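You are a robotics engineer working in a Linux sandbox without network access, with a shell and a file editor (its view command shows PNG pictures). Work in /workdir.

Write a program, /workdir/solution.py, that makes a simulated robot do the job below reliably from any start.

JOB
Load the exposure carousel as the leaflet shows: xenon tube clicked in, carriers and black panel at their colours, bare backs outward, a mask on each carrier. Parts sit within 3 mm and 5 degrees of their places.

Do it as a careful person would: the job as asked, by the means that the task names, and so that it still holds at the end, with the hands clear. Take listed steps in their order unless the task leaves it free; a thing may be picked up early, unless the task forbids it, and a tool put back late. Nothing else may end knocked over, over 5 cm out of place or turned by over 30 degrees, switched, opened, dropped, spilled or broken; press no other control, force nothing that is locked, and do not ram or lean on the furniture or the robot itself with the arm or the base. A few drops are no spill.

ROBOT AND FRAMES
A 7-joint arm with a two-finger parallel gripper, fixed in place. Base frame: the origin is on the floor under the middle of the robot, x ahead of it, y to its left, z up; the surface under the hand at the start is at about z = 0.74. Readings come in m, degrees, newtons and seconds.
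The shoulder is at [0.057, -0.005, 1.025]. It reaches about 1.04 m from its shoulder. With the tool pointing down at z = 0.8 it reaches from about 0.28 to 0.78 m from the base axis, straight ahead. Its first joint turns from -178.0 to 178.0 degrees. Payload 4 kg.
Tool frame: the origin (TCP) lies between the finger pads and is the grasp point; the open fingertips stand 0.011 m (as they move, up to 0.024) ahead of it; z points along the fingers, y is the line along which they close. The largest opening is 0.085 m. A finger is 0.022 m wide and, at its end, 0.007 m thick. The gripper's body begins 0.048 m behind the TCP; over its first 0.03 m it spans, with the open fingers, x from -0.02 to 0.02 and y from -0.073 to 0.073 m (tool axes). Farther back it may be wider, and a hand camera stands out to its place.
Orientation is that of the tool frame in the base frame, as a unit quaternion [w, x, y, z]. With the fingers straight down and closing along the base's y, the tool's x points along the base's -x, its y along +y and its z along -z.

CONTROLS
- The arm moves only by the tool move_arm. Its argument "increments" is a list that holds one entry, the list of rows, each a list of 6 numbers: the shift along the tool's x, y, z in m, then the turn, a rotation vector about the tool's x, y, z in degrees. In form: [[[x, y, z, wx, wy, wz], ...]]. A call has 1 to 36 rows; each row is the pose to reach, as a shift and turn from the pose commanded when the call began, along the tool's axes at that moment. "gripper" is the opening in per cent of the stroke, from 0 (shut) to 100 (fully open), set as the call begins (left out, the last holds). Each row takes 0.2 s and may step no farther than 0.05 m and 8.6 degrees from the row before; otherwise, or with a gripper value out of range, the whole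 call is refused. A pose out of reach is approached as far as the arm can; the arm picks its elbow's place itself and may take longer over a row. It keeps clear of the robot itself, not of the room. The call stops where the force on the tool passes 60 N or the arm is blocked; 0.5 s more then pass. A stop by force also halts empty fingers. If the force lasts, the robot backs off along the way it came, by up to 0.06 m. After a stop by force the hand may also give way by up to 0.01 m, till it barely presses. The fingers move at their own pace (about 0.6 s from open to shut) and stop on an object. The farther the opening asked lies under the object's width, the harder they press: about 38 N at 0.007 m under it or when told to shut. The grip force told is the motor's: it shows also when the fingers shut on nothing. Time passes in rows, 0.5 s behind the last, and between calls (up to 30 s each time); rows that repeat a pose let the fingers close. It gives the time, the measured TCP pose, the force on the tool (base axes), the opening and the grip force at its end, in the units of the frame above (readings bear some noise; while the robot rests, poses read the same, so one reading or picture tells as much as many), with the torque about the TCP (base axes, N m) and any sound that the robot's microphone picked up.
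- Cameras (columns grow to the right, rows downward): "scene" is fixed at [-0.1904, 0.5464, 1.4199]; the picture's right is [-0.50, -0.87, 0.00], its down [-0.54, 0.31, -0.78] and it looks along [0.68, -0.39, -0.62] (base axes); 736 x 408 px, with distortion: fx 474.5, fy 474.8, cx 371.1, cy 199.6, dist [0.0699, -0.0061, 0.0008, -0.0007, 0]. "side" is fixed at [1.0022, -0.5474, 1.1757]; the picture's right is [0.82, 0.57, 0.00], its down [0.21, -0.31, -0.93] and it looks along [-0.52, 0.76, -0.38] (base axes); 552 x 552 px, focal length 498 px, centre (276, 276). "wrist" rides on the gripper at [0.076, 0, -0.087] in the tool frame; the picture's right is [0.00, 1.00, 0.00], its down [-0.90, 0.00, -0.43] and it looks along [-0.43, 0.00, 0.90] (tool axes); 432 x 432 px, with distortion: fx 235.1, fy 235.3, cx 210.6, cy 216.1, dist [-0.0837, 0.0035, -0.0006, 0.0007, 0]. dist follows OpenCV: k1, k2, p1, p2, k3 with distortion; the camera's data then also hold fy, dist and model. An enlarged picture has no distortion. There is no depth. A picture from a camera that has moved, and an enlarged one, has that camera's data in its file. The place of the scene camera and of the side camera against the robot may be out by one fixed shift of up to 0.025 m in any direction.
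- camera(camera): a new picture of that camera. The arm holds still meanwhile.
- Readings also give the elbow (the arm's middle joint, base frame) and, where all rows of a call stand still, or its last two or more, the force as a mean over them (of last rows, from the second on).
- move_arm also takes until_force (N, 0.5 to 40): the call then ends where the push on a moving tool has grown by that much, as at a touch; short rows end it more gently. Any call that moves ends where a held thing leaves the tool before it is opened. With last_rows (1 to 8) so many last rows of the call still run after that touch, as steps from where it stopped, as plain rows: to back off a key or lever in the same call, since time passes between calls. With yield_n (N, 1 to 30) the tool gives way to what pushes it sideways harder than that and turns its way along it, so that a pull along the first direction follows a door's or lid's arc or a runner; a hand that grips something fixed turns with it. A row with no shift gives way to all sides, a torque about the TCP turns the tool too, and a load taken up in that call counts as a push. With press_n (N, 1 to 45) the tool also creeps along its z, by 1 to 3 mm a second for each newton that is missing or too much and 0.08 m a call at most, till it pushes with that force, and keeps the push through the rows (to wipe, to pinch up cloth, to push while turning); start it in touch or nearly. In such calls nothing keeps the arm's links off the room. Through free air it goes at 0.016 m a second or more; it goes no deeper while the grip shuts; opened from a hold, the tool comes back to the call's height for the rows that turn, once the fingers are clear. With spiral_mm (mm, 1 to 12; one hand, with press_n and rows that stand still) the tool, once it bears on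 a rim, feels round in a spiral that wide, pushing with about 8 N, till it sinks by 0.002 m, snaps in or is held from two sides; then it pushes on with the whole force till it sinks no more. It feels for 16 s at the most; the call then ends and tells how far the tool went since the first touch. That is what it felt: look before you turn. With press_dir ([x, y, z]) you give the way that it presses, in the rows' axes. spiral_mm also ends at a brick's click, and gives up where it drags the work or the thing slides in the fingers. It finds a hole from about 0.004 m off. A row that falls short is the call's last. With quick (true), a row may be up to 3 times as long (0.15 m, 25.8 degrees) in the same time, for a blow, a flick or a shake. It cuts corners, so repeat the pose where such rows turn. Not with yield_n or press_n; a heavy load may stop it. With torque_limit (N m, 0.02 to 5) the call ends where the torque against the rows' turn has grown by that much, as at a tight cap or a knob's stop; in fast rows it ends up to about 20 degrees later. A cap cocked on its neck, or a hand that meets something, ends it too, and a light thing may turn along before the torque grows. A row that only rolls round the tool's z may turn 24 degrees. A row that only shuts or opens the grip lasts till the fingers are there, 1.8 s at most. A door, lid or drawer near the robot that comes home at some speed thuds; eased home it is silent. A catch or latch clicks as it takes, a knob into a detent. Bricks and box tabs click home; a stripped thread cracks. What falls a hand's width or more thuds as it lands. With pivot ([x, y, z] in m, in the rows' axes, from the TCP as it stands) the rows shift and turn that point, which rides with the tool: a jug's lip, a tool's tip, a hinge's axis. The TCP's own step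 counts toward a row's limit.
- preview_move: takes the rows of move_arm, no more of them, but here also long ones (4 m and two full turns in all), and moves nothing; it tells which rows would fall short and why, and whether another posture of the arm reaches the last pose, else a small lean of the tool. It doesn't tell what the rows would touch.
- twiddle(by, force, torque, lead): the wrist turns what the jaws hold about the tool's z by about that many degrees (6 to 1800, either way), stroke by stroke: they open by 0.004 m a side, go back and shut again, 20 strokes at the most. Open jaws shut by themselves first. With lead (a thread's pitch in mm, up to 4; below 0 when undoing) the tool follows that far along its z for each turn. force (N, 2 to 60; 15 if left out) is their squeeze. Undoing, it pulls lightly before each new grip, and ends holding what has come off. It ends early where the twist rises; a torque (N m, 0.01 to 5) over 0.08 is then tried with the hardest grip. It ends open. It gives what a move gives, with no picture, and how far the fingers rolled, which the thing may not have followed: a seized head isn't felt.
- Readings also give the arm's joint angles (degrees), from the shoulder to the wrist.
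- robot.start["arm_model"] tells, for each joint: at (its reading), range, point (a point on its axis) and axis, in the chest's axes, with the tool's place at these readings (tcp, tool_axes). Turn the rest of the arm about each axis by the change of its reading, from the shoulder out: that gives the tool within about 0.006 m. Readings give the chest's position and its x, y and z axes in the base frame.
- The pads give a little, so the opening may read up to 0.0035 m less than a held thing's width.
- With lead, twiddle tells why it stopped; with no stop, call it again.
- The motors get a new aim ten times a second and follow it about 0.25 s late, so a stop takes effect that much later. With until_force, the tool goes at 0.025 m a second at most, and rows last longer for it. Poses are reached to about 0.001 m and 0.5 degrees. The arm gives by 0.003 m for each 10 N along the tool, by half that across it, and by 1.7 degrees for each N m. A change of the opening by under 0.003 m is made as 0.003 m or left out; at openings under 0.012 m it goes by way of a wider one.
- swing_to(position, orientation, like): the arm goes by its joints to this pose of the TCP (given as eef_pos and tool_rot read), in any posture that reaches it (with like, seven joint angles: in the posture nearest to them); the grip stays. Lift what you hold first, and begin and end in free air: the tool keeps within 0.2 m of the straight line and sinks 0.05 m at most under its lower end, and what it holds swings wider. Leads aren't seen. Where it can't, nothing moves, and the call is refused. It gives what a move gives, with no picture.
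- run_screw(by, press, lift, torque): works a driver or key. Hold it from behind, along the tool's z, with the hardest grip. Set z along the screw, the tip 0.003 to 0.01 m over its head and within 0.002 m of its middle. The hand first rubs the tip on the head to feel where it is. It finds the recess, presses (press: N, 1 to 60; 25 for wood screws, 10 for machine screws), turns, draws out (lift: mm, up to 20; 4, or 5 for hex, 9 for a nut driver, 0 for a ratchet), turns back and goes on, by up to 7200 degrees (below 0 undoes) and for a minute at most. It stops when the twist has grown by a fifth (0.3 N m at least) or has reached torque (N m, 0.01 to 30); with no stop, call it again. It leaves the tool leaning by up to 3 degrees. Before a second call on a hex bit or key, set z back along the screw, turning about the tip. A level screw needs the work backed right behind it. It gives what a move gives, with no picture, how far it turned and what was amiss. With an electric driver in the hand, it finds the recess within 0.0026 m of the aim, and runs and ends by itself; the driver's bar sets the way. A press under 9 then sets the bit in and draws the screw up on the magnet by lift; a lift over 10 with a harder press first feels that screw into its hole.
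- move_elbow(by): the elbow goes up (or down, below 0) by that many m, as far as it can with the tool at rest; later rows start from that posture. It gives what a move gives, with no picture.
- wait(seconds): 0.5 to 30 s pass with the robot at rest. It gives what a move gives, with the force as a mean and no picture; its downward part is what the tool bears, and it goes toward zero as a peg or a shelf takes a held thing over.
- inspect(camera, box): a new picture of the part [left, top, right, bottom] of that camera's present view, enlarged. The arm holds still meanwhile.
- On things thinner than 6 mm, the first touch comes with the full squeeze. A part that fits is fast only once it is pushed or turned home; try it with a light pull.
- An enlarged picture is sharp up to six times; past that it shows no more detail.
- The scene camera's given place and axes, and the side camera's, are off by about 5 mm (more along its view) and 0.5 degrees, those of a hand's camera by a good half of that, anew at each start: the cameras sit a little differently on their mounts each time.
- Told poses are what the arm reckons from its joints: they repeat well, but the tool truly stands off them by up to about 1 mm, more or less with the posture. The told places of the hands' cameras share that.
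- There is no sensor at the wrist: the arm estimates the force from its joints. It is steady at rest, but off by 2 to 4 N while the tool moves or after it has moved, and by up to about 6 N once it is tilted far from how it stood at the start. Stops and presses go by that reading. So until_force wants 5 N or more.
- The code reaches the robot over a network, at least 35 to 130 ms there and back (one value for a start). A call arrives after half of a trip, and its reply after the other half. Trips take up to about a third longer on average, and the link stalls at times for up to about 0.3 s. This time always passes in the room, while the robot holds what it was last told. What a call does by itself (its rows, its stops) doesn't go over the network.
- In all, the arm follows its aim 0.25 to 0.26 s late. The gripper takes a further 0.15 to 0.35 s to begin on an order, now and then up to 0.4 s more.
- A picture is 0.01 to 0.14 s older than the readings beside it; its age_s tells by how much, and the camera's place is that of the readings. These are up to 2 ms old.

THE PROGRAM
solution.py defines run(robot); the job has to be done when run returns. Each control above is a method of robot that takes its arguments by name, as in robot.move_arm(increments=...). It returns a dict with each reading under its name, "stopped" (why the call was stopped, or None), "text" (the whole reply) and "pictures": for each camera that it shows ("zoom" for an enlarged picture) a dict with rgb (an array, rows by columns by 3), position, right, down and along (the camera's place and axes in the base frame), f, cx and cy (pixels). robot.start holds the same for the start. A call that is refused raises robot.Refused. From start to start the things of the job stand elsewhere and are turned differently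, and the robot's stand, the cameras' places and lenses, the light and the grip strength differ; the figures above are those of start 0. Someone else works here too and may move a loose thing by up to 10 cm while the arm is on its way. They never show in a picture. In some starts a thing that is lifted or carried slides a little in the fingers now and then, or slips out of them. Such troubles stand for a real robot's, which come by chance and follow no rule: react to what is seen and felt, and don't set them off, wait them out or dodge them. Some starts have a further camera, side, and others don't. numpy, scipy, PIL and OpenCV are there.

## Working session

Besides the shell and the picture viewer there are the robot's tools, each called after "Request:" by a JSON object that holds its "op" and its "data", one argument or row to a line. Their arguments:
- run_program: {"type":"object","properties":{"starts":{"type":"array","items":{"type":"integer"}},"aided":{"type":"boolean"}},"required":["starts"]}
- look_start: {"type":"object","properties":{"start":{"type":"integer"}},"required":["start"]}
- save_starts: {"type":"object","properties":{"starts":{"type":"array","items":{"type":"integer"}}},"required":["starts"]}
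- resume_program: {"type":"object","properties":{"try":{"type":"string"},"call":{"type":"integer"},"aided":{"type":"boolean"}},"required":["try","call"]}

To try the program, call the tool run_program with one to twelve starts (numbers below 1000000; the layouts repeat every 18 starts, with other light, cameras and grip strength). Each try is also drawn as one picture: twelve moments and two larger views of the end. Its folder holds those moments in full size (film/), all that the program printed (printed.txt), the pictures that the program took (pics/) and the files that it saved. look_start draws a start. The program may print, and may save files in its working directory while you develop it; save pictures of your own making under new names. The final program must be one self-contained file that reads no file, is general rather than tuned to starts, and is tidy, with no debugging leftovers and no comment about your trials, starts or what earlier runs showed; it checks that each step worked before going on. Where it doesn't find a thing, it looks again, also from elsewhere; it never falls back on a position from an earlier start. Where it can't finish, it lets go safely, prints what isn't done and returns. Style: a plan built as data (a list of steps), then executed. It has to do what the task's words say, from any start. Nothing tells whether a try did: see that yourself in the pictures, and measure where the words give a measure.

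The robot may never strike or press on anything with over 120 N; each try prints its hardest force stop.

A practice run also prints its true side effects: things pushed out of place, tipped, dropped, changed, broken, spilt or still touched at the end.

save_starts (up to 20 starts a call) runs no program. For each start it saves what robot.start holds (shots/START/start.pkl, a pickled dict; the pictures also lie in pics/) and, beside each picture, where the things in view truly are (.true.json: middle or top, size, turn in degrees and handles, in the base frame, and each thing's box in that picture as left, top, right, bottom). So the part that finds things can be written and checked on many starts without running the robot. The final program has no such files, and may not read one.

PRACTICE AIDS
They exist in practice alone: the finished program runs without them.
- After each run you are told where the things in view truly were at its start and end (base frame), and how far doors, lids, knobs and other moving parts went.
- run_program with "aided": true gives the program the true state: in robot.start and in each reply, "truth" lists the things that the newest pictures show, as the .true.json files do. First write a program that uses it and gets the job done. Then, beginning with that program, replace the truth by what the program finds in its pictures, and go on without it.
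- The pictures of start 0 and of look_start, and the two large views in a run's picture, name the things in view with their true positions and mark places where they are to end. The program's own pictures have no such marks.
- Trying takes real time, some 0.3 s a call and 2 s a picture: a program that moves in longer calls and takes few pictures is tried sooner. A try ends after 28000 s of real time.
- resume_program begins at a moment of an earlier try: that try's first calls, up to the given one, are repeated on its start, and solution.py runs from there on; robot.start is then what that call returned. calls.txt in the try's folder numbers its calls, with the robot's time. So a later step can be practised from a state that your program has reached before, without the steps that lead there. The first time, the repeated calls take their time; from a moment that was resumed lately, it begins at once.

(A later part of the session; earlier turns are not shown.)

View /workdir/m1.png

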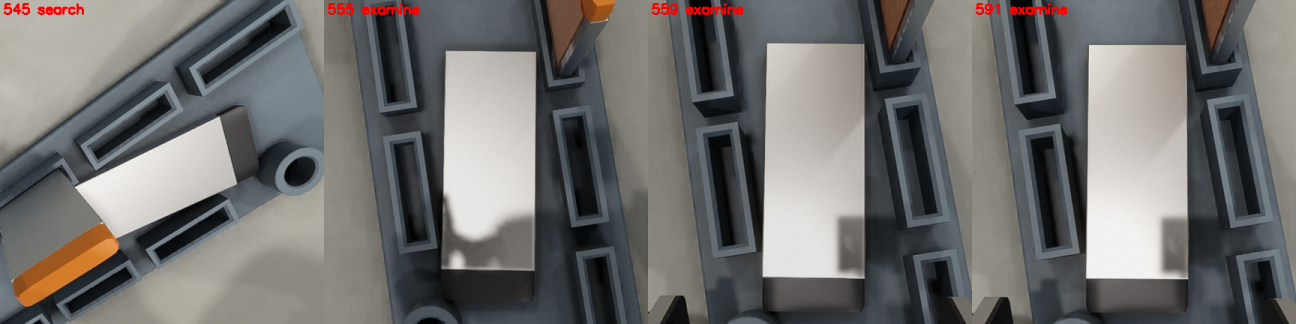

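```bash
cd /workdir && ls && wc -l src/* && cat build.sh && cat src/a_base.py src/b_arm.py
```

```text
build.sh
dev.py
ed.py
falls.py
falls_a.pkl
falls_b.pkl
he22.npy
he4.npy
he40.npy
lg.sh
lg2.sh
lib0.py
log.txt
m1.png
m1.py
m2.png
m2.py
m3.py
o1.txt
o2.txt
old
pics
recs.py
runs
rw.sh
shots
show.py
solution.py
sp.py
src
start0
t1.py
t10.py
t11.py
t12.py
t13.py
t14.py
t15.py
t16.py
t17.py
t18.py
t19.py
t2.py
t20.py
t21.py
t22.py
t23.py
t24.py
t25.py
t26.py
t27.py
t28.py
t29.py
t3.py
t30.py
t4.py
t5.py
t6.py
t7.py
t8.py
t9.py
tools.py
vis0.py
x_data.py
x_drops.py
x_hook.py
z_dev.py
  249 src/a_base.py
  208 src/b_arm.py
  272 src/c_eye.py
  183 src/d_parts.py
  207 src/e_find.py
  345 src/f_bench.py
  458 src/g_job.py
 1922 total
#!/bin/bash
cd /workdir; cat src/[a-g]_*.py > solution.py
[ "$1" = final ] || cat z_dev.py "$@" >> solution.py
cd /tmp && python3 -c "import sys; sys.path.insert(0,'/workdir'); import solution"
"""Load the exposure carousel: xenon tube, filter cylinder, cover, carriers, black panel, masks.

Lengths are in metres and angles in degrees. Poses are 4 x 4 matrices. A part's frame lies in the
middle of its foot, z up and x along its width; a carrier's bare back faces its +y.
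"""
from dataclasses import dataclass, replace
from functools import cached_property
from itertools import combinations, product

import cv2
import numpy as np
from scipy.ndimage import map_coordinates, maximum_filter
from scipy.optimize import least_squares, linear_sum_assignment
from scipy.sparse.csgraph import dijkstra
from scipy.spatial import Delaunay, cKDTree
from scipy.spatial.transform import Rotation

TABLE_Z = 0.74
PLATE, PLATE_RADIUS = 0.010, 0.113
SLOT_RADIUS, SLOT_TOP, SLOT_HALF = 0.076, 0.016, (0.0271, 0.0086)
LABEL_OUT, LABEL_IN, LABEL_HALF = 0.105, 0.087, 0.018
SOCKET_RADIUS, SOCKET_TOP = 0.014, 0.014
RING_TOP, COVER_PLUG = 0.008, 0.008
RACK_PLACES = [(0.066 * (i - 1.5), y) for y, count in ((-0.04, 3), (0.04, 4)) for i in range(count)]
RACK_TUBE, RACK_HALF = (0.099, -0.04), (0.135, 0.060)
HEAD, FABRIC = 0.014, (0.019, 0.020, 0.1015)    # a carrier's coloured head; its fabric's half width, foot and top
HUES = {"red": 357, "orange": 26, "yellow": 49, "green": 130, "blue": 220, "purple": 278}
COLOURS = [*HUES, "black"]
STROKE = 0.085
TRAVEL_Z = TABLE_Z + 0.190      # the empty hand clears the loaded carousel
CARRY_Z = TABLE_Z + 0.050       # the foot of a carried part clears the masks and holders on the bench
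BERTH = 0.008                   # the room left between a carried part, or the hand, and taller things
UP = np.array([0.0, 0.0, 1.0])


class Trouble(Exception):
    """A step did not go as meant."""


class Astray(Trouble):
    """A part is not where it was taken to be."""


class Slipped(Trouble):
    """The held part left the fingers."""


# ---------------------------------------------------------------- geometry

def pose(rotation=np.eye(3), position=(0, 0, 0)):
    result = np.eye(4)
    result[:3, :3], result[:3, 3] = rotation, position
    return result


def shift(x=0.0, y=0.0, z=0.0):
    return pose(position=(x, y, z))


def turn(axis, angle):
    return pose(Rotation.from_euler(axis, angle, degrees=True).as_matrix())


def standing(position, yaw=0.0):
    return shift(*position) @ turn("z", yaw)


def twist(values):
    """The pose of a small shift and rotation vector (radians)."""
    return pose(Rotation.from_rotvec(values[3:]).as_matrix(), values[:3])


def inverse(frame):
    return pose(frame[:3, :3].T, -frame[:3, :3].T @ frame[:3, 3])


def carry(frame, points):
    return np.asarray(points, float) @ frame[:3, :3].T + frame[:3, 3]


def length(vector):
    return float(np.linalg.norm(vector))


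def unit(vectors):
    return vectors / (np.linalg.norm(vectors, axis=-1, keepdims=True) + 1e-12)


def wrap(angle):
    return (angle + 180.0) % 360.0 - 180.0


def bearing(vector):
    return float(np.degrees(np.arctan2(vector[1], vector[0])))


def heading(angle):
    return np.array([np.cos(np.radians(angle)), np.sin(np.radians(angle)), 0.0])


def on_plane(points):
    """The points' places on the bench as complex numbers."""
    return np.asarray(points)[..., 0] + 1j * np.asarray(points)[..., 1]


def angle_between(a, b):
    return float(np.degrees(np.arccos(np.clip(unit(a) @ unit(b), -1, 1))))


def pointing_down(yaw, tilt=0.0):
    """Tool orientation with its camera side toward yaw and the fingers tilted to that side."""
    return turn("z", yaw) @ turn("x", 180) @ turn("y", tilt)


def slant(tool):
    return angle_between(tool[:3, 2], -UP)


def between(start, goal, step):
    """Poses on the straight way from start (left out) to goal, each within a row of the one before."""
    rotation = Rotation.from_matrix(start[:3, :3].T @ goal[:3, :3]).as_rotvec()
    way = goal[:3, 3] - start[:3, 3]
    count = int(max(1, np.ceil(length(way) / step), np.ceil(np.degrees(length(rotation)) / 8.3)))
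    return [pose(start[:3, :3] @ Rotation.from_rotvec(rotation * s).as_matrix(), start[:3, 3] + way * s)
            for s in np.arange(1, count + 1) / count]


def segment(a, b, count, margin=0.1):
    """Edge samples (point, tangent) along a line."""
    a, b = np.array(a, float), np.array(b, float)
    along = np.linspace(margin, 1 - margin, count)[:, None]
    return np.c_[a + along * (b - a), np.tile(unit(b - a), (count, 1))]


def circle(radius, z, count, centre=(0.0, 0.0)):
    a = np.arange(count) * 2 * np.pi / count
    return np.c_[centre[0] + radius * np.cos(a), centre[1] + radius * np.sin(a), np.full(count, z),
                 -np.sin(a), np.cos(a), np.zeros(count)]


def rectangle(half_x, half_y, z, count_x, count_y):
    corners = [(-half_x, -half_y, z), (half_x, -half_y, z), (half_x, half_y, z), (-half_x, half_y, z)]
    return np.vstack([segment(corners[i], corners[(i + 1) % 4], (count_x, count_y)[i % 2]) for i in range(4)])


def carry_edges(frame, edges):
    return np.c_[carry(frame, edges[:, :3]), edges[:, 3:] @ frame[:3, :3].T]


def box_edges(eye, half_x, half_y, low, high, spacing):
    """The edges of a box that show from eye."""
    bounds = np.array([[-half_x, half_x], [-half_y, half_y], [low, high]])
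    facing = np.c_[eye < bounds[:, 0], eye > bounds[:, 1]]
    edges = [np.zeros((0, 6))]
    for axis, first, second in product(range(3), (0, 1), (0, 1)):
        i, j = (axis + 1) % 3, (axis + 2) % 3
        if facing[i, first] or facing[j, second]:
            ends = np.zeros((2, 3))
            ends[:, axis], ends[:, i], ends[:, j] = bounds[axis], bounds[i, first], bounds[j, second]
            edges.append(segment(*ends, max(4, int(np.ptp(bounds[axis]) / spacing)), 0.15))
    return np.vstack(edges)


def flanks(eye, radius, low, high, count):
    """The two outline edges of a cylinder seen from eye."""
    distance = length(eye[:2])
    if distance < 1.05 * radius:
        return np.zeros((0, 6))
    spread = np.degrees(np.arccos(radius / distance))
    feet = [radius * heading(bearing(eye) + side * spread) for side in (-1, 1)]
    return np.vstack([segment(foot + [0, 0, low], foot + [0, 0, high], count) for foot in feet])


def near_half(edges, eye):
    return edges[np.sum(edges[:, :2] * (eye[:2] - edges[:, :2]), axis=1) > 0]


def lattice(half_x, half_y, spacing):
    """Points that fill a level rectangle."""
    ticks = [np.linspace(-half, half, int(2 * half / spacing) + 2) for half in (half_x, half_y)]
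    return np.array(list(product(*ticks, [0.0])))


def box_shell(half_x, half_y, height, spacing=0.005):
    outline = rectangle(half_x, half_y, 0, int(2 * half_x / spacing) + 2, int(2 * half_y / spacing) + 2)[:, :3]
    outline = np.vstack([outline, [(x, y, 0) for x in (-half_x, half_x) for y in (-half_y, half_y)]])
    return np.vstack([outline + [0, 0, z] for z in np.linspace(0, height, int(height / 0.012) + 2)])


def round_shell(radius, height, spacing=0.005):
    outline = circle(radius, 0, max(12, int(2 * np.pi * radius / spacing)))[:, :3]
    return np.vstack([outline + [0, 0, z] for z in np.linspace(0, height, int(height / 0.012) + 2)])


# ---------------------------------------------------------------- the hand's shape

CAMERA_AT = np.array([0.076, 0.0, -0.087])
CAMERA_AXES = np.array([[0.0, 1.0, 0.0], [-0.9026, 0.0, -0.4305], [-0.4305, 0.0, 0.9026]])


def fingertip(opening):
    """How far the fingertips stand ahead of the TCP."""
    return 0.0245 - 0.0565 * (1 - np.sqrt(1 - ((opening / 2 - 0.0055) / 0.0565) ** 2))


def hand_boxes(opening):
    """Boxes (low and high corner, tool frame) round the hand; the last two lie behind the lens."""
    half, tip = opening / 2, fingertip(opening)
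    finger = [((-0.011, half, tip - 0.038), (0.011, half + 0.007, tip)),
              ((-0.011, half, tip - 0.038), (0.011, half + 0.014, tip - 0.006)),
              ((-0.019, half, -0.048), (0.019, min(half + 0.032, 0.073), tip - 0.038)),
              ((-0.020, 0.0, -0.062), (0.020, min(half + 0.046, 0.073), -0.048)),
              ((-0.020, 0.0, -0.100), (0.020, 0.073, -0.062))]
    mirrored = [((low[0], -high[1], low[2]), (high[0], -low[1], high[2])) for low, high in finger]
    return np.array(finger + mirrored + [((-0.060, -0.045, -0.250), (0.040, 0.045, -0.070)),
                                         ((0.040, -0.022, -0.130), (0.105, 0.022, -0.078))])


def hand_points(opening):
    shares = np.array(list(product(np.linspace(0, 1, 5), repeat=3)))
    return np.vstack([low + shares * (high - low) for low, high in hand_boxes(opening)])


def lowest(tool, opening):
    """The height of the hand's lowest point."""
    boxes = hand_boxes(opening)
    return (carry(tool, boxes.mean(axis=1))[:, 2] - np.diff(boxes, axis=1)[:, 0] / 2 @ np.abs(tool[2, :3])).min()


def clearance(tool, opening, points):
    """The least distance from the hand to any of the points."""
    boxes = hand_boxes(opening)
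    local = carry(inverse(tool), points)
    local = local[((local > (-0.07, -0.083, -0.26)) & (local < (0.115, 0.083, 0.035))).all(axis=1)]
    outside = np.abs(local[:, None] - boxes.mean(axis=1)) - np.diff(boxes, axis=1)[:, 0] / 2
    gaps = np.linalg.norm(np.maximum(outside, 0), axis=2) + np.minimum(outside.max(axis=2), 0)
    return gaps.min(initial=0.01)


def hidden_by(frame, boxes, eye, points):
    """Which points have one of the boxes (given in frame) between themselves and eye."""
    back = inverse(frame)
    origin = carry(back, eye)
    rays = (carry(back, points) - origin)[:, None] + 1e-12
    a, b = (boxes[:, 0] - origin) / rays, (boxes[:, 1] - origin) / rays
    enter, leave = np.minimum(a, b).max(axis=2), np.maximum(a, b).min(axis=2)
    return ((enter < leave) & (enter < 1) & (leave > 0)).any(axis=1)


# ---------------------------------------------------------------- moving

class Arm:
    """Moves the tool to poses in the base frame."""

    def __init__(self, robot):
        self.robot = robot
        model = robot.start["arm_model"]
        joints = np.array(model["point"]) + robot.start["chest position"]
        self.shoulder = np.array([*joints[0, :2], joints[1, 2]])
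        self.upper, self.fore = length(joints[3] - joints[1]), length(joints[5] - joints[3])
        self.hand = length(np.array(model["tcp"]) - model["point"][5])
        self.holding = 0.0      # the opening at which the fingers hold a part
        self.sounds = ""
        self.read(robot.start)
        self.aim = self.tool

    def read(self, reply):
        w, x, y, z = reply["tool_rot"]
        self.tool = pose(Rotation.from_quat([x, y, z, w]).as_matrix(), reply["eef_pos"])
        self.opening, self.squeeze, self.push = reply["grip_width"], reply["gripper_force"], reply["wrist_force"][2]
        self.joints, self.elbow = np.array(reply["joint angles"]), np.array(reply["elbow"])
        self.sounds += str(reply.get("heard") or "")
        self.text = reply["text"].lower()
        if self.holding and (abs(self.opening - self.holding) > 0.004 or "left the tool" in self.text):
            self.holding, self.aim = 0.0, self.tool
            raise Slipped("it slipped out of the fingers")

    def wrist(self, tool):
        return tool[:3, 3] - self.hand * tool[:3, 2] - self.shoulder

    def posture(self, tool):
        """Joint angles for a pose with the elbow straight up, and how far the arm is stretched."""
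        wrist = self.wrist(tool)
        span, azimuth = length(wrist), bearing(wrist)
        bend = np.arccos(np.clip((span ** 2 - self.upper ** 2 - self.fore ** 2) / (2 * self.upper * self.fore), -1, 1))
        lean = np.arccos(wrist[2] / span) - np.arctan2(self.fore * np.sin(bend), self.upper + self.fore * np.cos(bend))
        forearm = np.sin(lean + bend) * heading(azimuth) + [0, 0, np.cos(lean + bend)]
        side, hinge = heading(azimuth + 90), unit(np.cross(forearm, tool[:3, 2]))
        roll = np.arctan2(-np.cross(side, hinge) @ forearm, side @ hinge)
        spin = np.arctan2(-hinge @ -tool[:3, 0], -hinge @ tool[:3, 1])
        joints = [azimuth, np.degrees(lean), 0, np.degrees(bend), np.degrees(roll),
                  angle_between(forearm, tool[:3, 2]), np.degrees(spin)]
        return np.array(joints), span

    def spare(self, tool):
        """How much reach is left at a pose; below zero it is out of easy reach."""
        joints, span = self.posture(tool)
        return min(self.upper + self.fore - 0.008 - span, span - 0.26, (114 - joints[5]) * 0.003)

    def strain(self, tool):
        """A cost that grows as a pose nears the limits of the arm, or the line where its wrist flips over."""
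        spare, (*_, roll, bend, spin) = self.spare(tool), self.posture(tool)[0]
        fold = bend * (heading(roll)[0] + abs(heading(roll)[1]) / 2)
        if spare < -0.002 or fold < 8:
            return np.inf
        return max(0.0, 0.03 - spare) * 100 + max(0.0, 20 - fold) / 3 + max(0.0, abs(spin) - 120) / 15

    def run_rows(self, poses, **options):
        """One call through the poses. Tells whether it got to the last one."""
        rows = []
        for goal in poses:
            step = inverse(self.aim) @ goal
            rows.append([*map(float, step[:3, 3]), *map(float, Rotation.from_matrix(step[:3, :3]).as_rotvec(True))])
        reply = self.robot.move_arm(increments=[rows], **options)
        self.read(reply)
        arrived = not reply["stopped"] and "out of reach" not in self.text
        self.aim = poses[-1] if arrived and "press_n" not in options else self.tool
        return arrived

    def follow(self, poses, step=0.048, **options):
        poses = [row for start, goal in zip([self.aim, *poses], poses) for row in between(start, goal, step)]
        return all(self.run_rows(poses[i:i + 20], **options) for i in range(0, len(poses), 20))

    def line(self, goal, step=0.03, **options):
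        """Go straight to a pose that is turned only a little from the present one."""
        return self.follow([goal], step, **options)

    def turning(self, goal):
        """The turn to a pose, the way round that the last joint allows: orientations by share, and its size.

        A slanted hand comes upright on its way through a wide turn.
        """
        start = self.aim
        spun = self.posture(start)[0]
        spun[6] = self.joints[6] + wrap(spun[6] - self.joints[6])
        wanted = self.posture(goal)[0]
        rough = wanted[6] - spun[6] + wrap(wanted[0] - spun[0])
        yaw = rough + wrap(bearing(goal[:3, 1]) - bearing(start[:3, 1]) - rough)
        rest = Rotation.from_matrix(start[:3, :3].T @ (turn("z", -yaw) @ goal)[:3, :3]).as_rotvec()

        def turned(share):
            tool = turn("z", yaw * share) @ start @ twist(np.r_[0, 0, 0, rest * share])
            righting = np.radians(slant(tool)) * min(1.0, abs(yaw) / 60 * min(share, 1 - share))
            return (twist(np.r_[0, 0, 0, unit(np.cross(tool[:3, 2], -UP)) * righting]) @ tool)[:3, :3]

        return turned, abs(yaw) + np.degrees(length(rest))

    def thread(self, corners, goal):
        """Go from corner to corner with the TCP, turning as goal has it, if the reach allows that."""
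        turned, angle = self.turning(goal)
        lengths = np.linalg.norm(np.diff(corners, axis=0), axis=1)
        progress = np.cumsum(np.r_[0, lengths]) / lengths.sum()

        def legs(shares):
            counts = np.ceil(np.maximum(lengths / 0.025, np.diff(shares) * angle / 7.5)).astype(int)
            return [[pose(turned(shares[i] + s * (shares[i + 1] - shares[i])), corners[i] + s * (corners[i + 1] - corners[i]))
                     for s in np.arange(1, count + 1) / count] for i, count in enumerate(counts) if count]

        def reach(choice):
            return min(0.0, *map(self.spare, sum(choice, [])))

        best = max((legs(progress ** power) for power in (1, 2, 5, 0.5, 0.2)), key=reach)
        return reach(best) > -0.006 and all(self.follow([self.raised(tool, 0) for tool in leg]) for leg in best)

    def sweep(self, goal):
        """Cross free air to a pose."""
        start, (turned, angle) = self.aim, self.turning(goal)
        first, last = self.wrist(start), self.wrist(goal)
        way = length(last - first) + self.hand * np.radians(angle) * max(length(start[:2, 2]), length(goal[:2, 2]))
        count = int(max(1, np.ceil(way / 0.04), np.ceil(angle / 8)))
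        poses = []
        for s in np.arange(1, count + 1) / count:
            position = self.shoulder + first + (last - first) * s + self.hand * turned(s)[:, 2]
            position[2] = start[2, 3] + (goal[2, 3] - start[2, 3]) * s
            poses.append(pose(turned(s), position))
        for _ in range(20):
            tight = [i for i, p in enumerate(poses[:-1]) if self.spare(p) < min(0, self.spare(start), self.spare(goal))]
            for i, j in product(tight, range(count - 1)):
                pull = 0.004 / len(tight) * np.sin(np.pi * (j + 1) / count) / np.sin(np.pi * (i + 1) / count)
                poses[j] = shift(*-pull * heading(bearing(self.wrist(poses[j])))) @ poses[j]
        return self.follow(poses)

    def raised(self, tool, height):
        """The pose lifted to a height, and drawn toward the shoulder as far as the reach asks."""
        lifted = shift(z=max(0.0, height - tool[2, 3])) @ tool
        inward = shift(*-0.003 * heading(bearing(self.wrist(lifted))))
        for _ in range(70):
            if self.spare(lifted) >= -0.002 or length(self.wrist(lifted)) < 0.4:
                break
            lifted = inward @ lifted
        return lifted

    def column(self, tool, height):
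        """The way up from a pose to a height: straight, as far as the reach allows."""
        step = 0.015 if self.holding else 0.025
        return [self.raised(tool, z) for z in np.linspace(tool[2, 3], height, int(np.ceil((height - tool[2, 3]) / step)) + 1)]

    def rise(self, height):
        if self.aim[2, 3] < height - 0.002:
            self.follow(self.column(self.aim, height)[1:])

    def swing(self, goal):
        """Go by the joints into the elbow-up posture at a pose."""
        x, y, z, w = Rotation.from_matrix(goal[:3, :3]).as_quat()
        like = np.clip(self.posture(goal)[0], -170, 170)
        try:
            reply = self.robot.swing_to(position=goal[:3, 3].tolist(), orientation=[float(v) for v in (w, x, y, z)],
                                        like=like.tolist())
        except self.robot.Refused:
            return False
        self.read(reply)
        self.aim = self.tool if reply["stopped"] else goal
        return not reply["stopped"]

    def lift_elbow(self):
        """Bring the elbow back over the line from the shoulder to the wrist, if it has drifted aside."""
        if abs((self.elbow - self.shoulder) @ heading(bearing(self.wrist(self.tool)) + 90)) > 0.08:
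            try:
                self.read(self.robot.move_elbow(by=0.2))
            except self.robot.Refused:
                pass

    def travel(self, goal, height=TRAVEL_Z):
        """Go to a pose with the TCP at least that high on the way across, and higher if the hand hangs below its fingertips."""
        height += max(0.0, *[tool[2, 3] - fingertip(0) - lowest(tool, self.opening) for tool in (self.aim, goal)])
        self.rise(height)
        if not self.holding:
            self.lift_elbow()
        way = self.column(goal, max(height, goal[2, 3]))[::-1]
        if self.joints[5] < 0 or not self.sweep(way[0]):
            self.rise(height + 0.07)
            if not (self.swing(self.raised(goal, height + 0.07)) and self.line(way[0])):
                raise Trouble("the arm did not get across")
        if not self.follow(way[1:]):
            raise Trouble("the arm did not get down to its place")

    def settle(self, goal, point=(0, 0, 0), within=0.0004):
        """Nudge the aim until the point that rides with the tool is where the goal has it."""
        for _ in range(4):
            miss = carry(goal, point) - carry(self.tool, point)
            if self.push > 10 or (length(miss[:2]) < within and abs(miss[2]) < 2 * within):
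                break
            self.run_rows([shift(*np.clip(0.8 * miss, -0.004, 0.004)) @ self.aim])

    def open(self, opening):
        """Set the fingers and wait for them."""
        self.holding = 0.0
        self.run_rows([self.aim], gripper=100 * float(np.clip(opening / STROKE, 0, 1)))

    def close_on(self, width):
        """Grip a thing of that width. Tells whether it is there."""
        self.open(width - 0.008)
        self.run_rows([self.aim] * 2)
        if self.squeeze > 8 and abs(self.opening - width) < 0.004:
            self.holding = self.opening
        return self.holding > 0
```

```bash
cd /workdir && cat src/c_eye.py src/d_parts.py
```

```text
# ---------------------------------------------------------------- seeing

class View:
    """An enlarged picture of the hand camera, with the things known to hide parts of it."""

    def __init__(self, picture, mount, blockers=()):
        self.rgb = np.asarray(picture["rgb"])
        self.image = cv2.GaussianBlur(self.rgb.astype(np.float32), (0, 0), 0.8)
        axes = np.array([picture["right"], picture["down"], picture["along"]]).T
        self.told = pose(Rotation.from_matrix(axes).as_matrix(), picture["position"])
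        self.focal, self.centre = picture["f"], np.array([picture["cx"], picture["cy"]])
        self.blockers = list(blockers)
        self.set_mount(mount)

    def set_mount(self, mount):
        self.camera = self.told @ mount
        self.eye = self.camera[:3, 3]

    def depth(self, points):
        return (points - self.eye) @ self.camera[:3, 2]

    def project(self, points):
        local = (np.asarray(points) - self.eye) @ self.camera[:3, :3]
        return local[..., :2] / np.maximum(local[..., 2:], 1e-3) * self.focal + self.centre

    def on_level(self, pixels, z):
        flat = (np.asarray(pixels, float) - self.centre) / self.focal
        rays = np.concatenate([flat, np.ones_like(flat[..., :1])], axis=-1) @ self.camera[:3, :3].T
        return self.eye + rays * (z - self.eye[2]) / np.minimum(rays[..., 2:], -1e-3)

    def shows(self, points, border=3):
        pixels = self.project(points)
        seen = ((pixels > border) & (pixels < np.array(self.rgb.shape[1::-1]) - 1 - border)).all(axis=-1)
        for frame, boxes in self.blockers:
            seen &= ~hidden_by(frame, boxes, self.eye, points)
        return seen

    def uncovered(self):
        """Which pixels nothing known stands in front of."""
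        rows, columns = self.rgb.shape[:2]
        pixels = np.stack(np.meshgrid(np.arange(2, columns, 4), np.arange(2, rows, 4)), axis=-1)
        seen = self.shows(self.on_level(pixels.reshape(-1, 2), TABLE_Z), border=0).reshape(pixels.shape[:2])
        return cv2.resize(cv2.erode(seen.astype(np.uint8), None), (columns, rows), interpolation=cv2.INTER_NEAREST) > 0

    def sample(self, pixels, image=None):
        image = self.image if image is None else image
        where = [pixels[..., 1], pixels[..., 0]]
        if image.ndim == 2:
            return map_coordinates(image, where, order=1, mode="nearest")
        return np.stack([map_coordinates(image[..., k], where, order=1, mode="nearest") for k in range(3)], axis=-1)

    def balanced(self):
        """The picture in units of the bench's own grey."""
        small = self.image[::4, ::4].reshape(-1, 3)
        plain = small[(np.ptp(small, axis=1) < 0.3 * small.max(axis=1)) & (small.max(axis=1) > 70)]
        return self.image / (np.median(plain, axis=0) if len(plain) > 50 else 170.0)

    @cached_property
    def edge_gaps(self):
        """For eight directions: how many pixels it is to the nearest edge that runs about that way."""
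        level = np.log(self.image + 25)
        slopes = np.stack([cv2.Sobel(level, cv2.CV_32F, *order) for order in ((1, 0), (0, 1))])
        dx, dy = np.take_along_axis(slopes, np.hypot(*slopes).argmax(axis=2)[None, ..., None], axis=3)[..., 0]
        faint = max(0.06, 2.2 * np.median(np.hypot(dx, dy)))
        edges = cv2.Canny(*[(2000 * d).astype(np.int16) for d in (dx, dy)], 2000 * faint, 3600 * faint, L2gradient=True) > 0
        runs = np.arctan2(dx, -dy) * 8 / np.pi
        return np.array([cv2.distanceTransform((~edges | (np.abs((runs - k + 4) % 8 - 4) > 0.9)).astype(np.uint8), cv2.DIST_L2, 3)
                         for k in range(8)])

    def across(self, edges):
        """Each edge sample's pixel, its normal in the picture, and the length of a pixel there."""
        pixels = self.project(edges[:, :3])
        tangents = unit(self.project(edges[:, :3] + 1e-4 * edges[:, 3:]) - pixels)
        return pixels, np.c_[-tangents[:, 1], tangents[:, 0]], self.depth(edges[:, :3]) / self.focal

    def steps(self, pixels, normals, reach, image=None):
        """Brightness steps along the normals: their offsets in pixels and their strengths."""
        offsets = np.arange(-reach - 2, reach + 2.1, 0.7)
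        tangents = np.c_[normals[:, 1], -normals[:, 0]]
        spots = (pixels[:, None, None] + normals[:, None, None] * offsets[:, None, None]
                 + tangents[:, None, None] * np.array([-3.0, -1.5, 0.0, 1.5, 3.0])[:, None])
        profile = self.sample(spots, image).mean(axis=2)
        change = profile[:, 2:] - profile[:, :-2]
        slope = np.abs(change) if change.ndim == 2 else np.linalg.norm(change, axis=2) / np.sqrt(3)
        before, here, after = slope[:, :-2], slope[:, 1:-1], slope[:, 2:]
        exact = offsets[2:-2] + 0.35 * np.clip((before - after) / (before - 2 * here + after - 1e-9), -1, 1)
        return exact, np.where((here >= before) & (here > after), here, 0.0)


class EdgeMatch:
    """Edge samples of a model in some views, the steps found near them, and how they move with the pose."""

    def __init__(self, views, outline, frame, freedom, reach):
        slopes, offsets, weights = [np.zeros((0, len(freedom)))], [np.zeros((0, 12))], [np.zeros((0, 12))]
        for view in views:
            local = outline(carry(inverse(frame), view.eye))
            local = local[view.shows(carry(frame, local[:, :3]))]
            if not len(local):
                continue
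            pixels, normals, size = view.across(carry_edges(frame, local))
            moved = [view.project(carry(frame @ twist(0.01 * way), local[:, :3])) for way in freedom]
            slope = np.stack([np.sum((m - pixels) * normals, axis=1) * size * 100 for m in moved], axis=1)
            where, strength = view.steps(pixels, normals, max(4.0, reach / np.median(size)))
            best = np.argsort(-strength, axis=1)[:, :12]
            strength = np.take_along_axis(strength, best, axis=1)
            slopes.append(slope)
            offsets.append(np.take_along_axis(where, best, axis=1) * size[:, None])
            weights.append(strength ** 2 / (strength ** 2 + 3.5 ** 2) * (0.75 + 0.25 * strength / (strength + 15)))
        self.slopes, self.offsets, self.weights = np.vstack(slopes), np.vstack(offsets), np.vstack(weights)

    def likeliest(self, changes, blur):
        """Of many changes of the pose, the one that puts most samples on a step."""
        ladder = np.arange(-0.03, 0.03, blur / 2)
        table = (self.weights[..., None] * np.exp(-0.5 * ((self.offsets[..., None] - ladder) / blur) ** 2)).max(axis=1)
        rungs = np.clip(np.rint((changes @ self.slopes.T + 0.03) / (blur / 2)).astype(int), 0, len(ladder) - 1)
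        return changes[np.argmax(table[np.arange(len(table)), rungs].sum(axis=1))]

    def nearest(self, change, blur):
        misses = self.offsets - (self.slopes @ change)[:, None]
        weights = self.weights * np.exp(-0.5 * (misses / blur) ** 2)
        rows, best = np.arange(len(misses)), weights.argmax(axis=1)
        return misses[rows, best], weights[rows, best]


def fit_edges(views, outline, frame, search, slack=()):
    """Fit a model's edges to the views.

    search and slack are twists in the model's frame: the first are searched through to their full
    size, the second only give a little. Returns the pose and the share of the edges that were found.
    """
    search = np.array(search, float).reshape(-1, 6)
    freedom = np.vstack([search, np.array(slack, float).reshape(-1, 6)])
    extent = np.abs(EdgeMatch(views, outline, frame, search, 0.0).slopes)
    if len(extent) < 12:
        return frame, 0.0
    extent = np.percentile(extent, 95, axis=0)
    for share in (1.0, 0.25):
        counts = np.clip(np.ceil(share * extent / 0.0004), 1, 13).astype(int)
        changes = np.array(list(product(*[np.linspace(-share, share, 2 * n + 1) for n in counts])))
        match = EdgeMatch(views, outline, frame, search, min(0.025, share * extent.sum() + 0.001))
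        if len(match.slopes) < 12:
            return frame, 0.0
        blur = max(0.0003, 0.7 * (share * extent / counts).max())
        frame = frame @ twist(match.likeliest(changes, blur) @ search)
    stiffness = np.r_[np.full(len(search), 0.0001), np.full(len(freedom) - len(search), 0.0006)] ** 2
    match, change = EdgeMatch(views, outline, frame, freedom, 0.002), np.zeros(len(freedom))
    for blur in (0.0004, 0.0004, 0.0003, 0.0003, 0.0002, 0.0002, 0.0002):
        misses, weights = match.nearest(change, blur)
        weighted = match.slopes.T * weights
        change += np.linalg.solve(weighted @ match.slopes + np.diag(stiffness), weighted @ misses - stiffness * change)
    return frame @ twist(change @ freedom), float(match.nearest(change, 0.0003)[1].sum() / max(12, len(match.slopes)))


def ways(x=0.0, y=0.0, z=0.0, roll=0.0, pitch=0.0, yaw=0.0, about=np.eye(4)):
    """Twists of the given sizes, along and round the axes of the frame about."""
    twists = np.diag([x, y, z, *np.radians([roll, pitch, yaw])])
    shifts, turns = twists[:, :3] @ about[:3, :3].T, twists[:, 3:] @ about[:3, :3].T
    return np.c_[shifts + np.cross(about[:3, 3], turns), turns][twists.any(axis=1)]


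def tint(colours):
    """Colours as points of the hue circle, as far out as they are saturated."""
    r, g, b = np.moveaxis(colours, -1, 0)
    return (r - (g + b) / 2 + 1j * np.sqrt(0.75) * (g - b)) / (colours.max(axis=-1) + 0.15)


def unlikeness(colours):
    """How far each balanced colour is from each of COLOURS."""
    tints = tint(colours)[..., None]
    off = np.abs(np.angle(tints * np.exp(-1j * np.radians(list(HUES.values())))))
    coloured = np.minimum(off / np.radians(45), 1.5) + np.clip(1 - np.abs(tints) / 0.2, 0, 1)
    black = np.clip(np.abs(tints) / 0.2 - 0.4, 0, 1.5) + np.clip(colours.mean(axis=-1, keepdims=True) * 2 - 1.1, 0, 1)
    return np.concatenate([coloured, black], axis=-1)


def name_colours(colours):
    """Give each of seven colours a name of its own; also tells the worst mismatch."""
    costs = unlikeness(np.array(colours))
    rows, columns = linear_sum_assignment(costs)
    return [COLOURS[c] for c in columns], costs[rows, columns].max()


def colour_at(views, points):
    """The median balanced colour of the points in the views that show them, or None."""
    found = [view.sample(view.project(points[view.shows(points)]), view.balanced()) for view in views]
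    found = np.vstack(found)
    return np.median(found, axis=0) if len(found) else None


def slot_frame(index):
    """Where a carrier stands in the carousel's frame, its back outward."""
    return turn("z", index * 360 / 7) @ shift(y=SLOT_RADIUS)


def label_points(index):
    return carry(turn("z", index * 360 / 7), [(x, y, 0) for x in (-0.009, 0, 0.009) for y in (0.096, 0.099)])


def label_edges():
    corners = [(-LABEL_HALF, LABEL_IN + 0.006, 0), (-LABEL_HALF, LABEL_OUT, 0),
               (LABEL_HALF, LABEL_OUT, 0), (LABEL_HALF, LABEL_IN + 0.006, 0)]
    return np.vstack([segment(*corners[i:i + 2], count) for i, count in enumerate((4, 8, 4))])


def carousel_outline(eye):
    mouth = [rectangle(SLOT_HALF[0] - inset, SLOT_HALF[1] - inset, SLOT_TOP, 6, 3) for inset in (0, 0.0025)]
    one = np.vstack([label_edges(), carry_edges(shift(y=SLOT_RADIUS), np.vstack(mouth))])
    return np.vstack([carry_edges(turn("z", i * 360 / 7), one) for i in range(7)]
                     + [circle(SOCKET_RADIUS, SOCKET_TOP - 0.0005, 24)])


def spot_carousel(views, level):
    """The carousel's rough pose from its ring of coloured labels, or None."""
    radius, best, best_cost = 0.098, None, 0.75
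    for view in views:
        tints = tint(view.balanced())
        count, _, stats, middles = cv2.connectedComponentsWithStats((np.abs(tints) > 0.16).astype(np.uint8))
        spots = view.on_level(middles, level)
        areas = stats[:, 4] * (view.depth(spots) / view.focal) ** 2
        spots = spots[(areas > 8e-5) & (areas < 1.2e-3)]
        flat = spots[:, 0] + 1j * spots[:, 1]
        for (a, b), sense in product(combinations(flat, 2), (1, -1)):
            if not 0.072 < abs(a - b) < 0.098:
                continue
            corner = np.exp(sense * 2j * np.pi * np.arange(7) / 7)
            centre = (a * corner[1] - b) / (corner[1] - 1)
            gaps = np.abs(centre + (a - centre) * corner[:, None] - flat)
            hit = gaps.min(axis=1) < 0.02
            if hit.sum() < 4:
                continue
            (centre, spoke), *_ = np.linalg.lstsq(np.c_[np.ones(7), corner][hit], flat[gaps.argmin(axis=1)][hit], rcond=None)
            frame = standing((centre.real, centre.imag, level), np.degrees(np.angle(spoke)) - 90)
            labels = [carry(frame, label_points(i)) for i in range(7)]
            if abs(abs(spoke) - radius) > 0.008 or not view.shows(np.vstack(labels)).all():
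                continue
            cost = np.sort(unlikeness(np.array([colour_at([view], p) for p in labels])).min(axis=0))[-2]
            if cost - 0.05 * hit.sum() < best_cost:
                best, best_cost = frame, cost - 0.05 * hit.sum()
    return best


def calibrate(views, carousel):
    """Fit the carousel's place on the bench and the camera's error on its mount to the labels."""
    edges = np.vstack([carry_edges(turn("z", i * 360 / 7), label_edges()) for i in range(7)])
    darkness = [view.image.min(axis=2) for view in views]
    values = np.zeros(9)
    loose = np.array([0.02, 0.02, 0.1, 0.003, 0.003, 0.006, 0.006, 0.006, 0.006])

    def arrange(values):
        for view in views:
            view.set_mount(twist(values[3:]))
        return carousel @ twist(np.r_[values[:2], 0, 0, 0, values[2]])

    def misses(values, found):
        points = carry(arrange(values), edges[:, :3])
        return np.concatenate([np.sum((view.project(points[ok]) - pixels) * normals, axis=1) * size / 0.0003
                               for view, (ok, pixels, normals, size) in zip(views, found)] + [3 * values / loose])

    for reach in (0.009, 0.006, 0.004, 0.002, 0.0015):
        placed, found = carry_edges(arrange(values), edges), []
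        for view, image in zip(views, darkness):
            pixels, normals, size = view.across(placed)
            where, strength = view.steps(pixels, normals, reach / np.median(size), image)
            ahead = normals[:, None] * 1.5
            spots = pixels[:, None] + normals[:, None] * where[..., None]
            strength *= view.sample(spots - ahead, image) > view.sample(spots + ahead, image)
            best = np.arange(len(pixels)), strength.argmax(axis=1)
            ok = view.shows(placed[:, :3]) & (strength[best] > 12)
            found.append((ok, spots[best][ok], normals[ok], size[ok]))
        values = least_squares(misses, values, args=(found,), loss="cauchy", x_scale=loose).x
    agreed = np.sum(np.abs(misses(values, found)[:-len(values)]) < 2.5) / (len(edges) * len(views))
    return arrange(values), twist(values[3:]), agreed
# ---------------------------------------------------------------- the parts

def tube_outline(eye):
    return np.vstack([circle(0.0075, 0.112, 28), flanks(eye, 0.008, 0.095, 0.110, 6), flanks(eye, 0.008, 0.001, 0.024, 5),
                      *[near_half(circle(0.0079, z, 20), eye) for z in (0.0, 0.025, 0.094)]])


def cylinder_outline(eye):
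    return np.vstack([circle(0.027, 0.125, 48), circle(0.024, 0.125, 48), flanks(eye, 0.027, 0.0, 0.120, 16),
                      near_half(circle(0.027, 0.0, 48), eye)])


def cover_dots():
    return [0.015 * heading(45 * i)[:2] for i in range(8)]


def cover_outline(eye):
    return np.vstack([circle(0.0274, 0.020, 48)] + [circle(0.003, 0.020, 8, dot) for dot in cover_dots()])


def carrier_outline(eye):
    top = [segment((-0.019, y, 0.12), (0.019, y, 0.12), 14) for y in (-0.0038, 0.0038)]
    top += [segment((x, -0.002, 0.12), (x, 0.002, 0.12), 6) for x in (-0.021, 0.021)]
    head = box_edges(eye, 0.022, 0.0038, 0.12 - HEAD, 0.118, 0.003)
    body = box_edges(eye, 0.0225, 0.004, 0.0, 0.12 - HEAD, 0.004)
    upright = np.abs(body[:, 5]) > 0.5
    return np.vstack([*top, head[head[:, 2] < 0.1179], body[upright][::2], body[~upright & (body[:, 2] < 0.05)]])


def mask_outline(eye):
    edges = [box_edges(eye, 0.0251, 0.0066, 0.0, 0.038, 0.003)]
    edges += [rectangle(0.0241, 0.0056, z, 12, 4) for z, facing in ((0.038, eye[2] > 0.038), (0.0, eye[2] < 0)) if facing]
    return np.vstack(edges)


def stencil(samples, first, second, sign):
    """Rows of an edge sample, the normals of two faces, and 1 within a part, -1 just round it or 0 on its edge.

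    A row counts in those views that see just one of its two faces.
    """
    return np.c_[samples, np.tile([*first, *second, sign], (len(samples), 1))]


def prism_stencil(half, corners, low, high, signs=(1, 0, -1), floor=True):
    rows = []
    normals = [heading(360 * i / corners) for i in range(corners + 1)]
    for sign in signs:
        size, bottom, top = np.array([*half, 0]) - sign * 0.002, low + sign * 0.002, high - sign * 0.002
        feet = [(a + b) / (1 + a @ b) * size for a, b in zip(normals, normals[1:])]
        for i, foot in enumerate(feet):
            uprights = segment(foot + bottom * UP, foot + top * UP, 2 + int((high - low) / 0.02))
            rows.append(stencil(uprights, normals[i], normals[i + 1], sign))
            across = segment(feet[i - 1], foot, 1 + int(length(foot - feet[i - 1]) / 0.011), 0.2)
            for z, face in ((top, UP), (bottom, -UP))[:1 + floor]:
                rows.append(stencil(carry_edges(shift(z=z), across), normals[i], face, sign))
    return np.vstack(rows)


def face_stencil(samples, normal, sign):
    return stencil(samples, normal, (0, 0, 0), sign)


def fabric_border(y, inset):
    half, low, high = FABRIC
    border = rectangle(half - inset, (high - low) / 2 - inset, 0, 3, 5)
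    return carry_edges(shift(y=y, z=(low + high) / 2) @ turn("x", 90), border)


def tube_stencil():
    return np.vstack([prism_stencil((0.0077, 0.0077), 8, 0, 0.025), prism_stencil((0.0077, 0.0077), 8, 0.094, 0.112, [0]),
                      *[stencil(segment(0.007 * heading(a + 22.5) + 0.03 * UP, 0.007 * heading(a + 22.5) + 0.09 * UP, 4),
                                heading(a), heading(a + 45), 0) for a in range(0, 360, 45)]])


def cover_stencil():
    blanks = np.vstack([circle(0.007, 0.02, 8), circle(0.015, 0.02, 16)[1::2], circle(0.0225, 0.02, 8)])
    return np.vstack([face_stencil(circle(0.015, 0.02, 8), UP, 1), face_stencil(blanks, UP, -1),
                      prism_stencil((0.0265, 0.0265), 12, COVER_PLUG, 0.02, [0]), face_stencil(circle(0.0217, 0, 24), -UP, 0)])


def carrier_stencil():
    half, front, back = (0.0225, 0.004), (0, -1, 0), (0, 1, 0)
    return np.vstack([HEAD_STENCIL, prism_stencil(half, 4, 0, 0.120 - HEAD, [0]), face_stencil(fabric_border(0.004, 0.004), back, -1),
                      *[face_stencil(fabric_border(-0.004, 0.0024 * sign), front, sign) for sign in (1, 0, -1)]])


def mask_stencil():
    half, rows = np.array([0.0251, 0.0066, 0.019]), [prism_stencil((0.0251, 0.0066), 4, 0, 0.038, (1, -1))]
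    for axis, sense in product(range(3), (1, -1)):
        order = np.roll([0, 1, 2], 2 - axis)
        border = rectangle(*half[order[:2]], sense * half[axis], *(1 + half[order[:2]] // 0.007).astype(int))
        rows.append(face_stencil(carry_edges(pose(np.eye(3)[:, order], (0, 0, 0.019)), border), sense * np.eye(3)[axis], 0))
    return np.vstack(rows)


HEAD_STENCIL = prism_stencil((0.0225, 0.004), 4, 0.120 - HEAD, 0.120, floor=False)


@dataclass(eq=False)
class Kind:
    """The shape of a part, how it is recognised and how it may be held."""
    half: tuple
    height: float
    outline: object
    stencil: np.ndarray
    spots: tuple            # the heights on its axis where it catches the eye
    sure: float             # the score from which a find counts as certain
    holds: tuple            # the heights on its axis where it may be gripped; the first while it stands
    sides: dict             # bearings of the camera, in the part's frame, for a grip, and their costs
    rests: tuple = (0, 90)  # the tilts in which it is looked for all over the bench
    round: bool = False
    reversible: bool = False

    def __post_init__(self):
        self.shell = round_shell(self.half[0], self.height) if self.round else box_shell(*self.half, self.height)
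        self.box = np.array([[(-self.half[0], -self.half[1], 0), (*self.half, self.height)]])
        self.pivot = self.spots[0] * UP
        self.flips = [np.eye(4), shift(z=self.height) @ turn("x", 180)][:1 + self.reversible]

    def pinches(self, upright):
        """Where the fingers may close on it: a frame with its y across the pads, the width there, and a cost."""
        for spot, side in product(self.holds[:1] if upright else self.holds, self.sides):
            yield (standing(spot * UP, side), 2 * self.half[0 if self.round or side % 180 else 1],
                   self.sides[side] + 4 * (spot != self.holds[0]))
        if not upright and self.height < 0.07:
            for side in (90, 270):
                yield shift(z=self.height / 2) @ turn("y", 90) @ turn("z", side), self.height, 8

    def rolled_level(self, frame):
        """A round part's pose spun about its own axis until its x axis is level."""
        return frame @ turn("z", bearing(frame[2]) + 90) if self.round and abs(frame[2, 2]) < 0.9 else frame

    def contour(self, eye):
        """The edges that show from eye, whichever way the part lies."""
        rows = self.stencil[self.stencil[:, 12] == 0]
        facing = [np.sum((eye - rows[:, :3]) * normals, axis=1) > 0 for normals in (rows[:, 6:9], rows[:, 9:12])]
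        return rows[facing[0] != facing[1], :6]


ALL_ROUND = dict.fromkeys(range(0, 360, 30), 0)
TUBE = Kind((0.008, 0.008), 0.112, tube_outline, tube_stencil(), (0.0125, 0.103), 0.56,
            (0.104, 0.012), ALL_ROUND, round=True)
CYLINDER = Kind((0.027, 0.027), 0.125, cylinder_outline, prism_stencil((0.0265, 0.0265), 12, 0, 0.125), (0.0625, 0.025),
                0.58, (0.109, 0.0625), ALL_ROUND, round=True, reversible=True)
COVER = Kind((0.028, 0.028), 0.020, cover_outline, cover_stencil(), (0.020,), 0.72,
             (0.020, 0.013), ALL_ROUND, (0, 180), round=True)
CARRIER = Kind((0.0225, 0.004), 0.120, carrier_outline, carrier_stencil(), (0.113, 0.097, 0.040), 0.56,
               (0.102, 0.080, 0.060, 0.035, 0.014), {90: 0, 270: 2, 0: 16, 180: 16}, ())
MASK = Kind((0.0251, 0.0066), 0.038, mask_outline, mask_stencil(), (0.019,), 0.64,
            (0.028, 0.019), {0: 0, 180: 0, 90: 2, 270: 2}, reversible=True)
KINDS = {"tube": TUBE, "cylinder": CYLINDER, "cover": COVER, "mask": MASK, **dict.fromkeys(COLOURS, CARRIER)}
PAD = 0.010                     # from the spot that is gripped to the fingertips


@dataclass(eq=False)
class Part:
    name: str
    frame: np.ndarray = None    # None while its place is not known
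    last: np.ndarray = None     # where it was when it got lost
    step: object = None         # the step that it has fulfilled

    @property
    def kind(self):
        return KINDS[self.name]

    def middle(self):
        return carry(self.frame, (0, 0, self.kind.height / 2))

    def shell(self):
        return carry(self.frame, self.kind.shell)

    def upright(self):
        return self.frame[2, 2] > 0.995

    def lose(self, spot):
        self.frame, self.last, self.step = None, np.array([*spot[:2], TABLE_Z]), None


def grip_frame(pads, width, tilt):
    """The tool's pose for a pinch."""
    return pads @ pointing_down(0, tilt) @ shift(z=PAD - fingertip(width))
```

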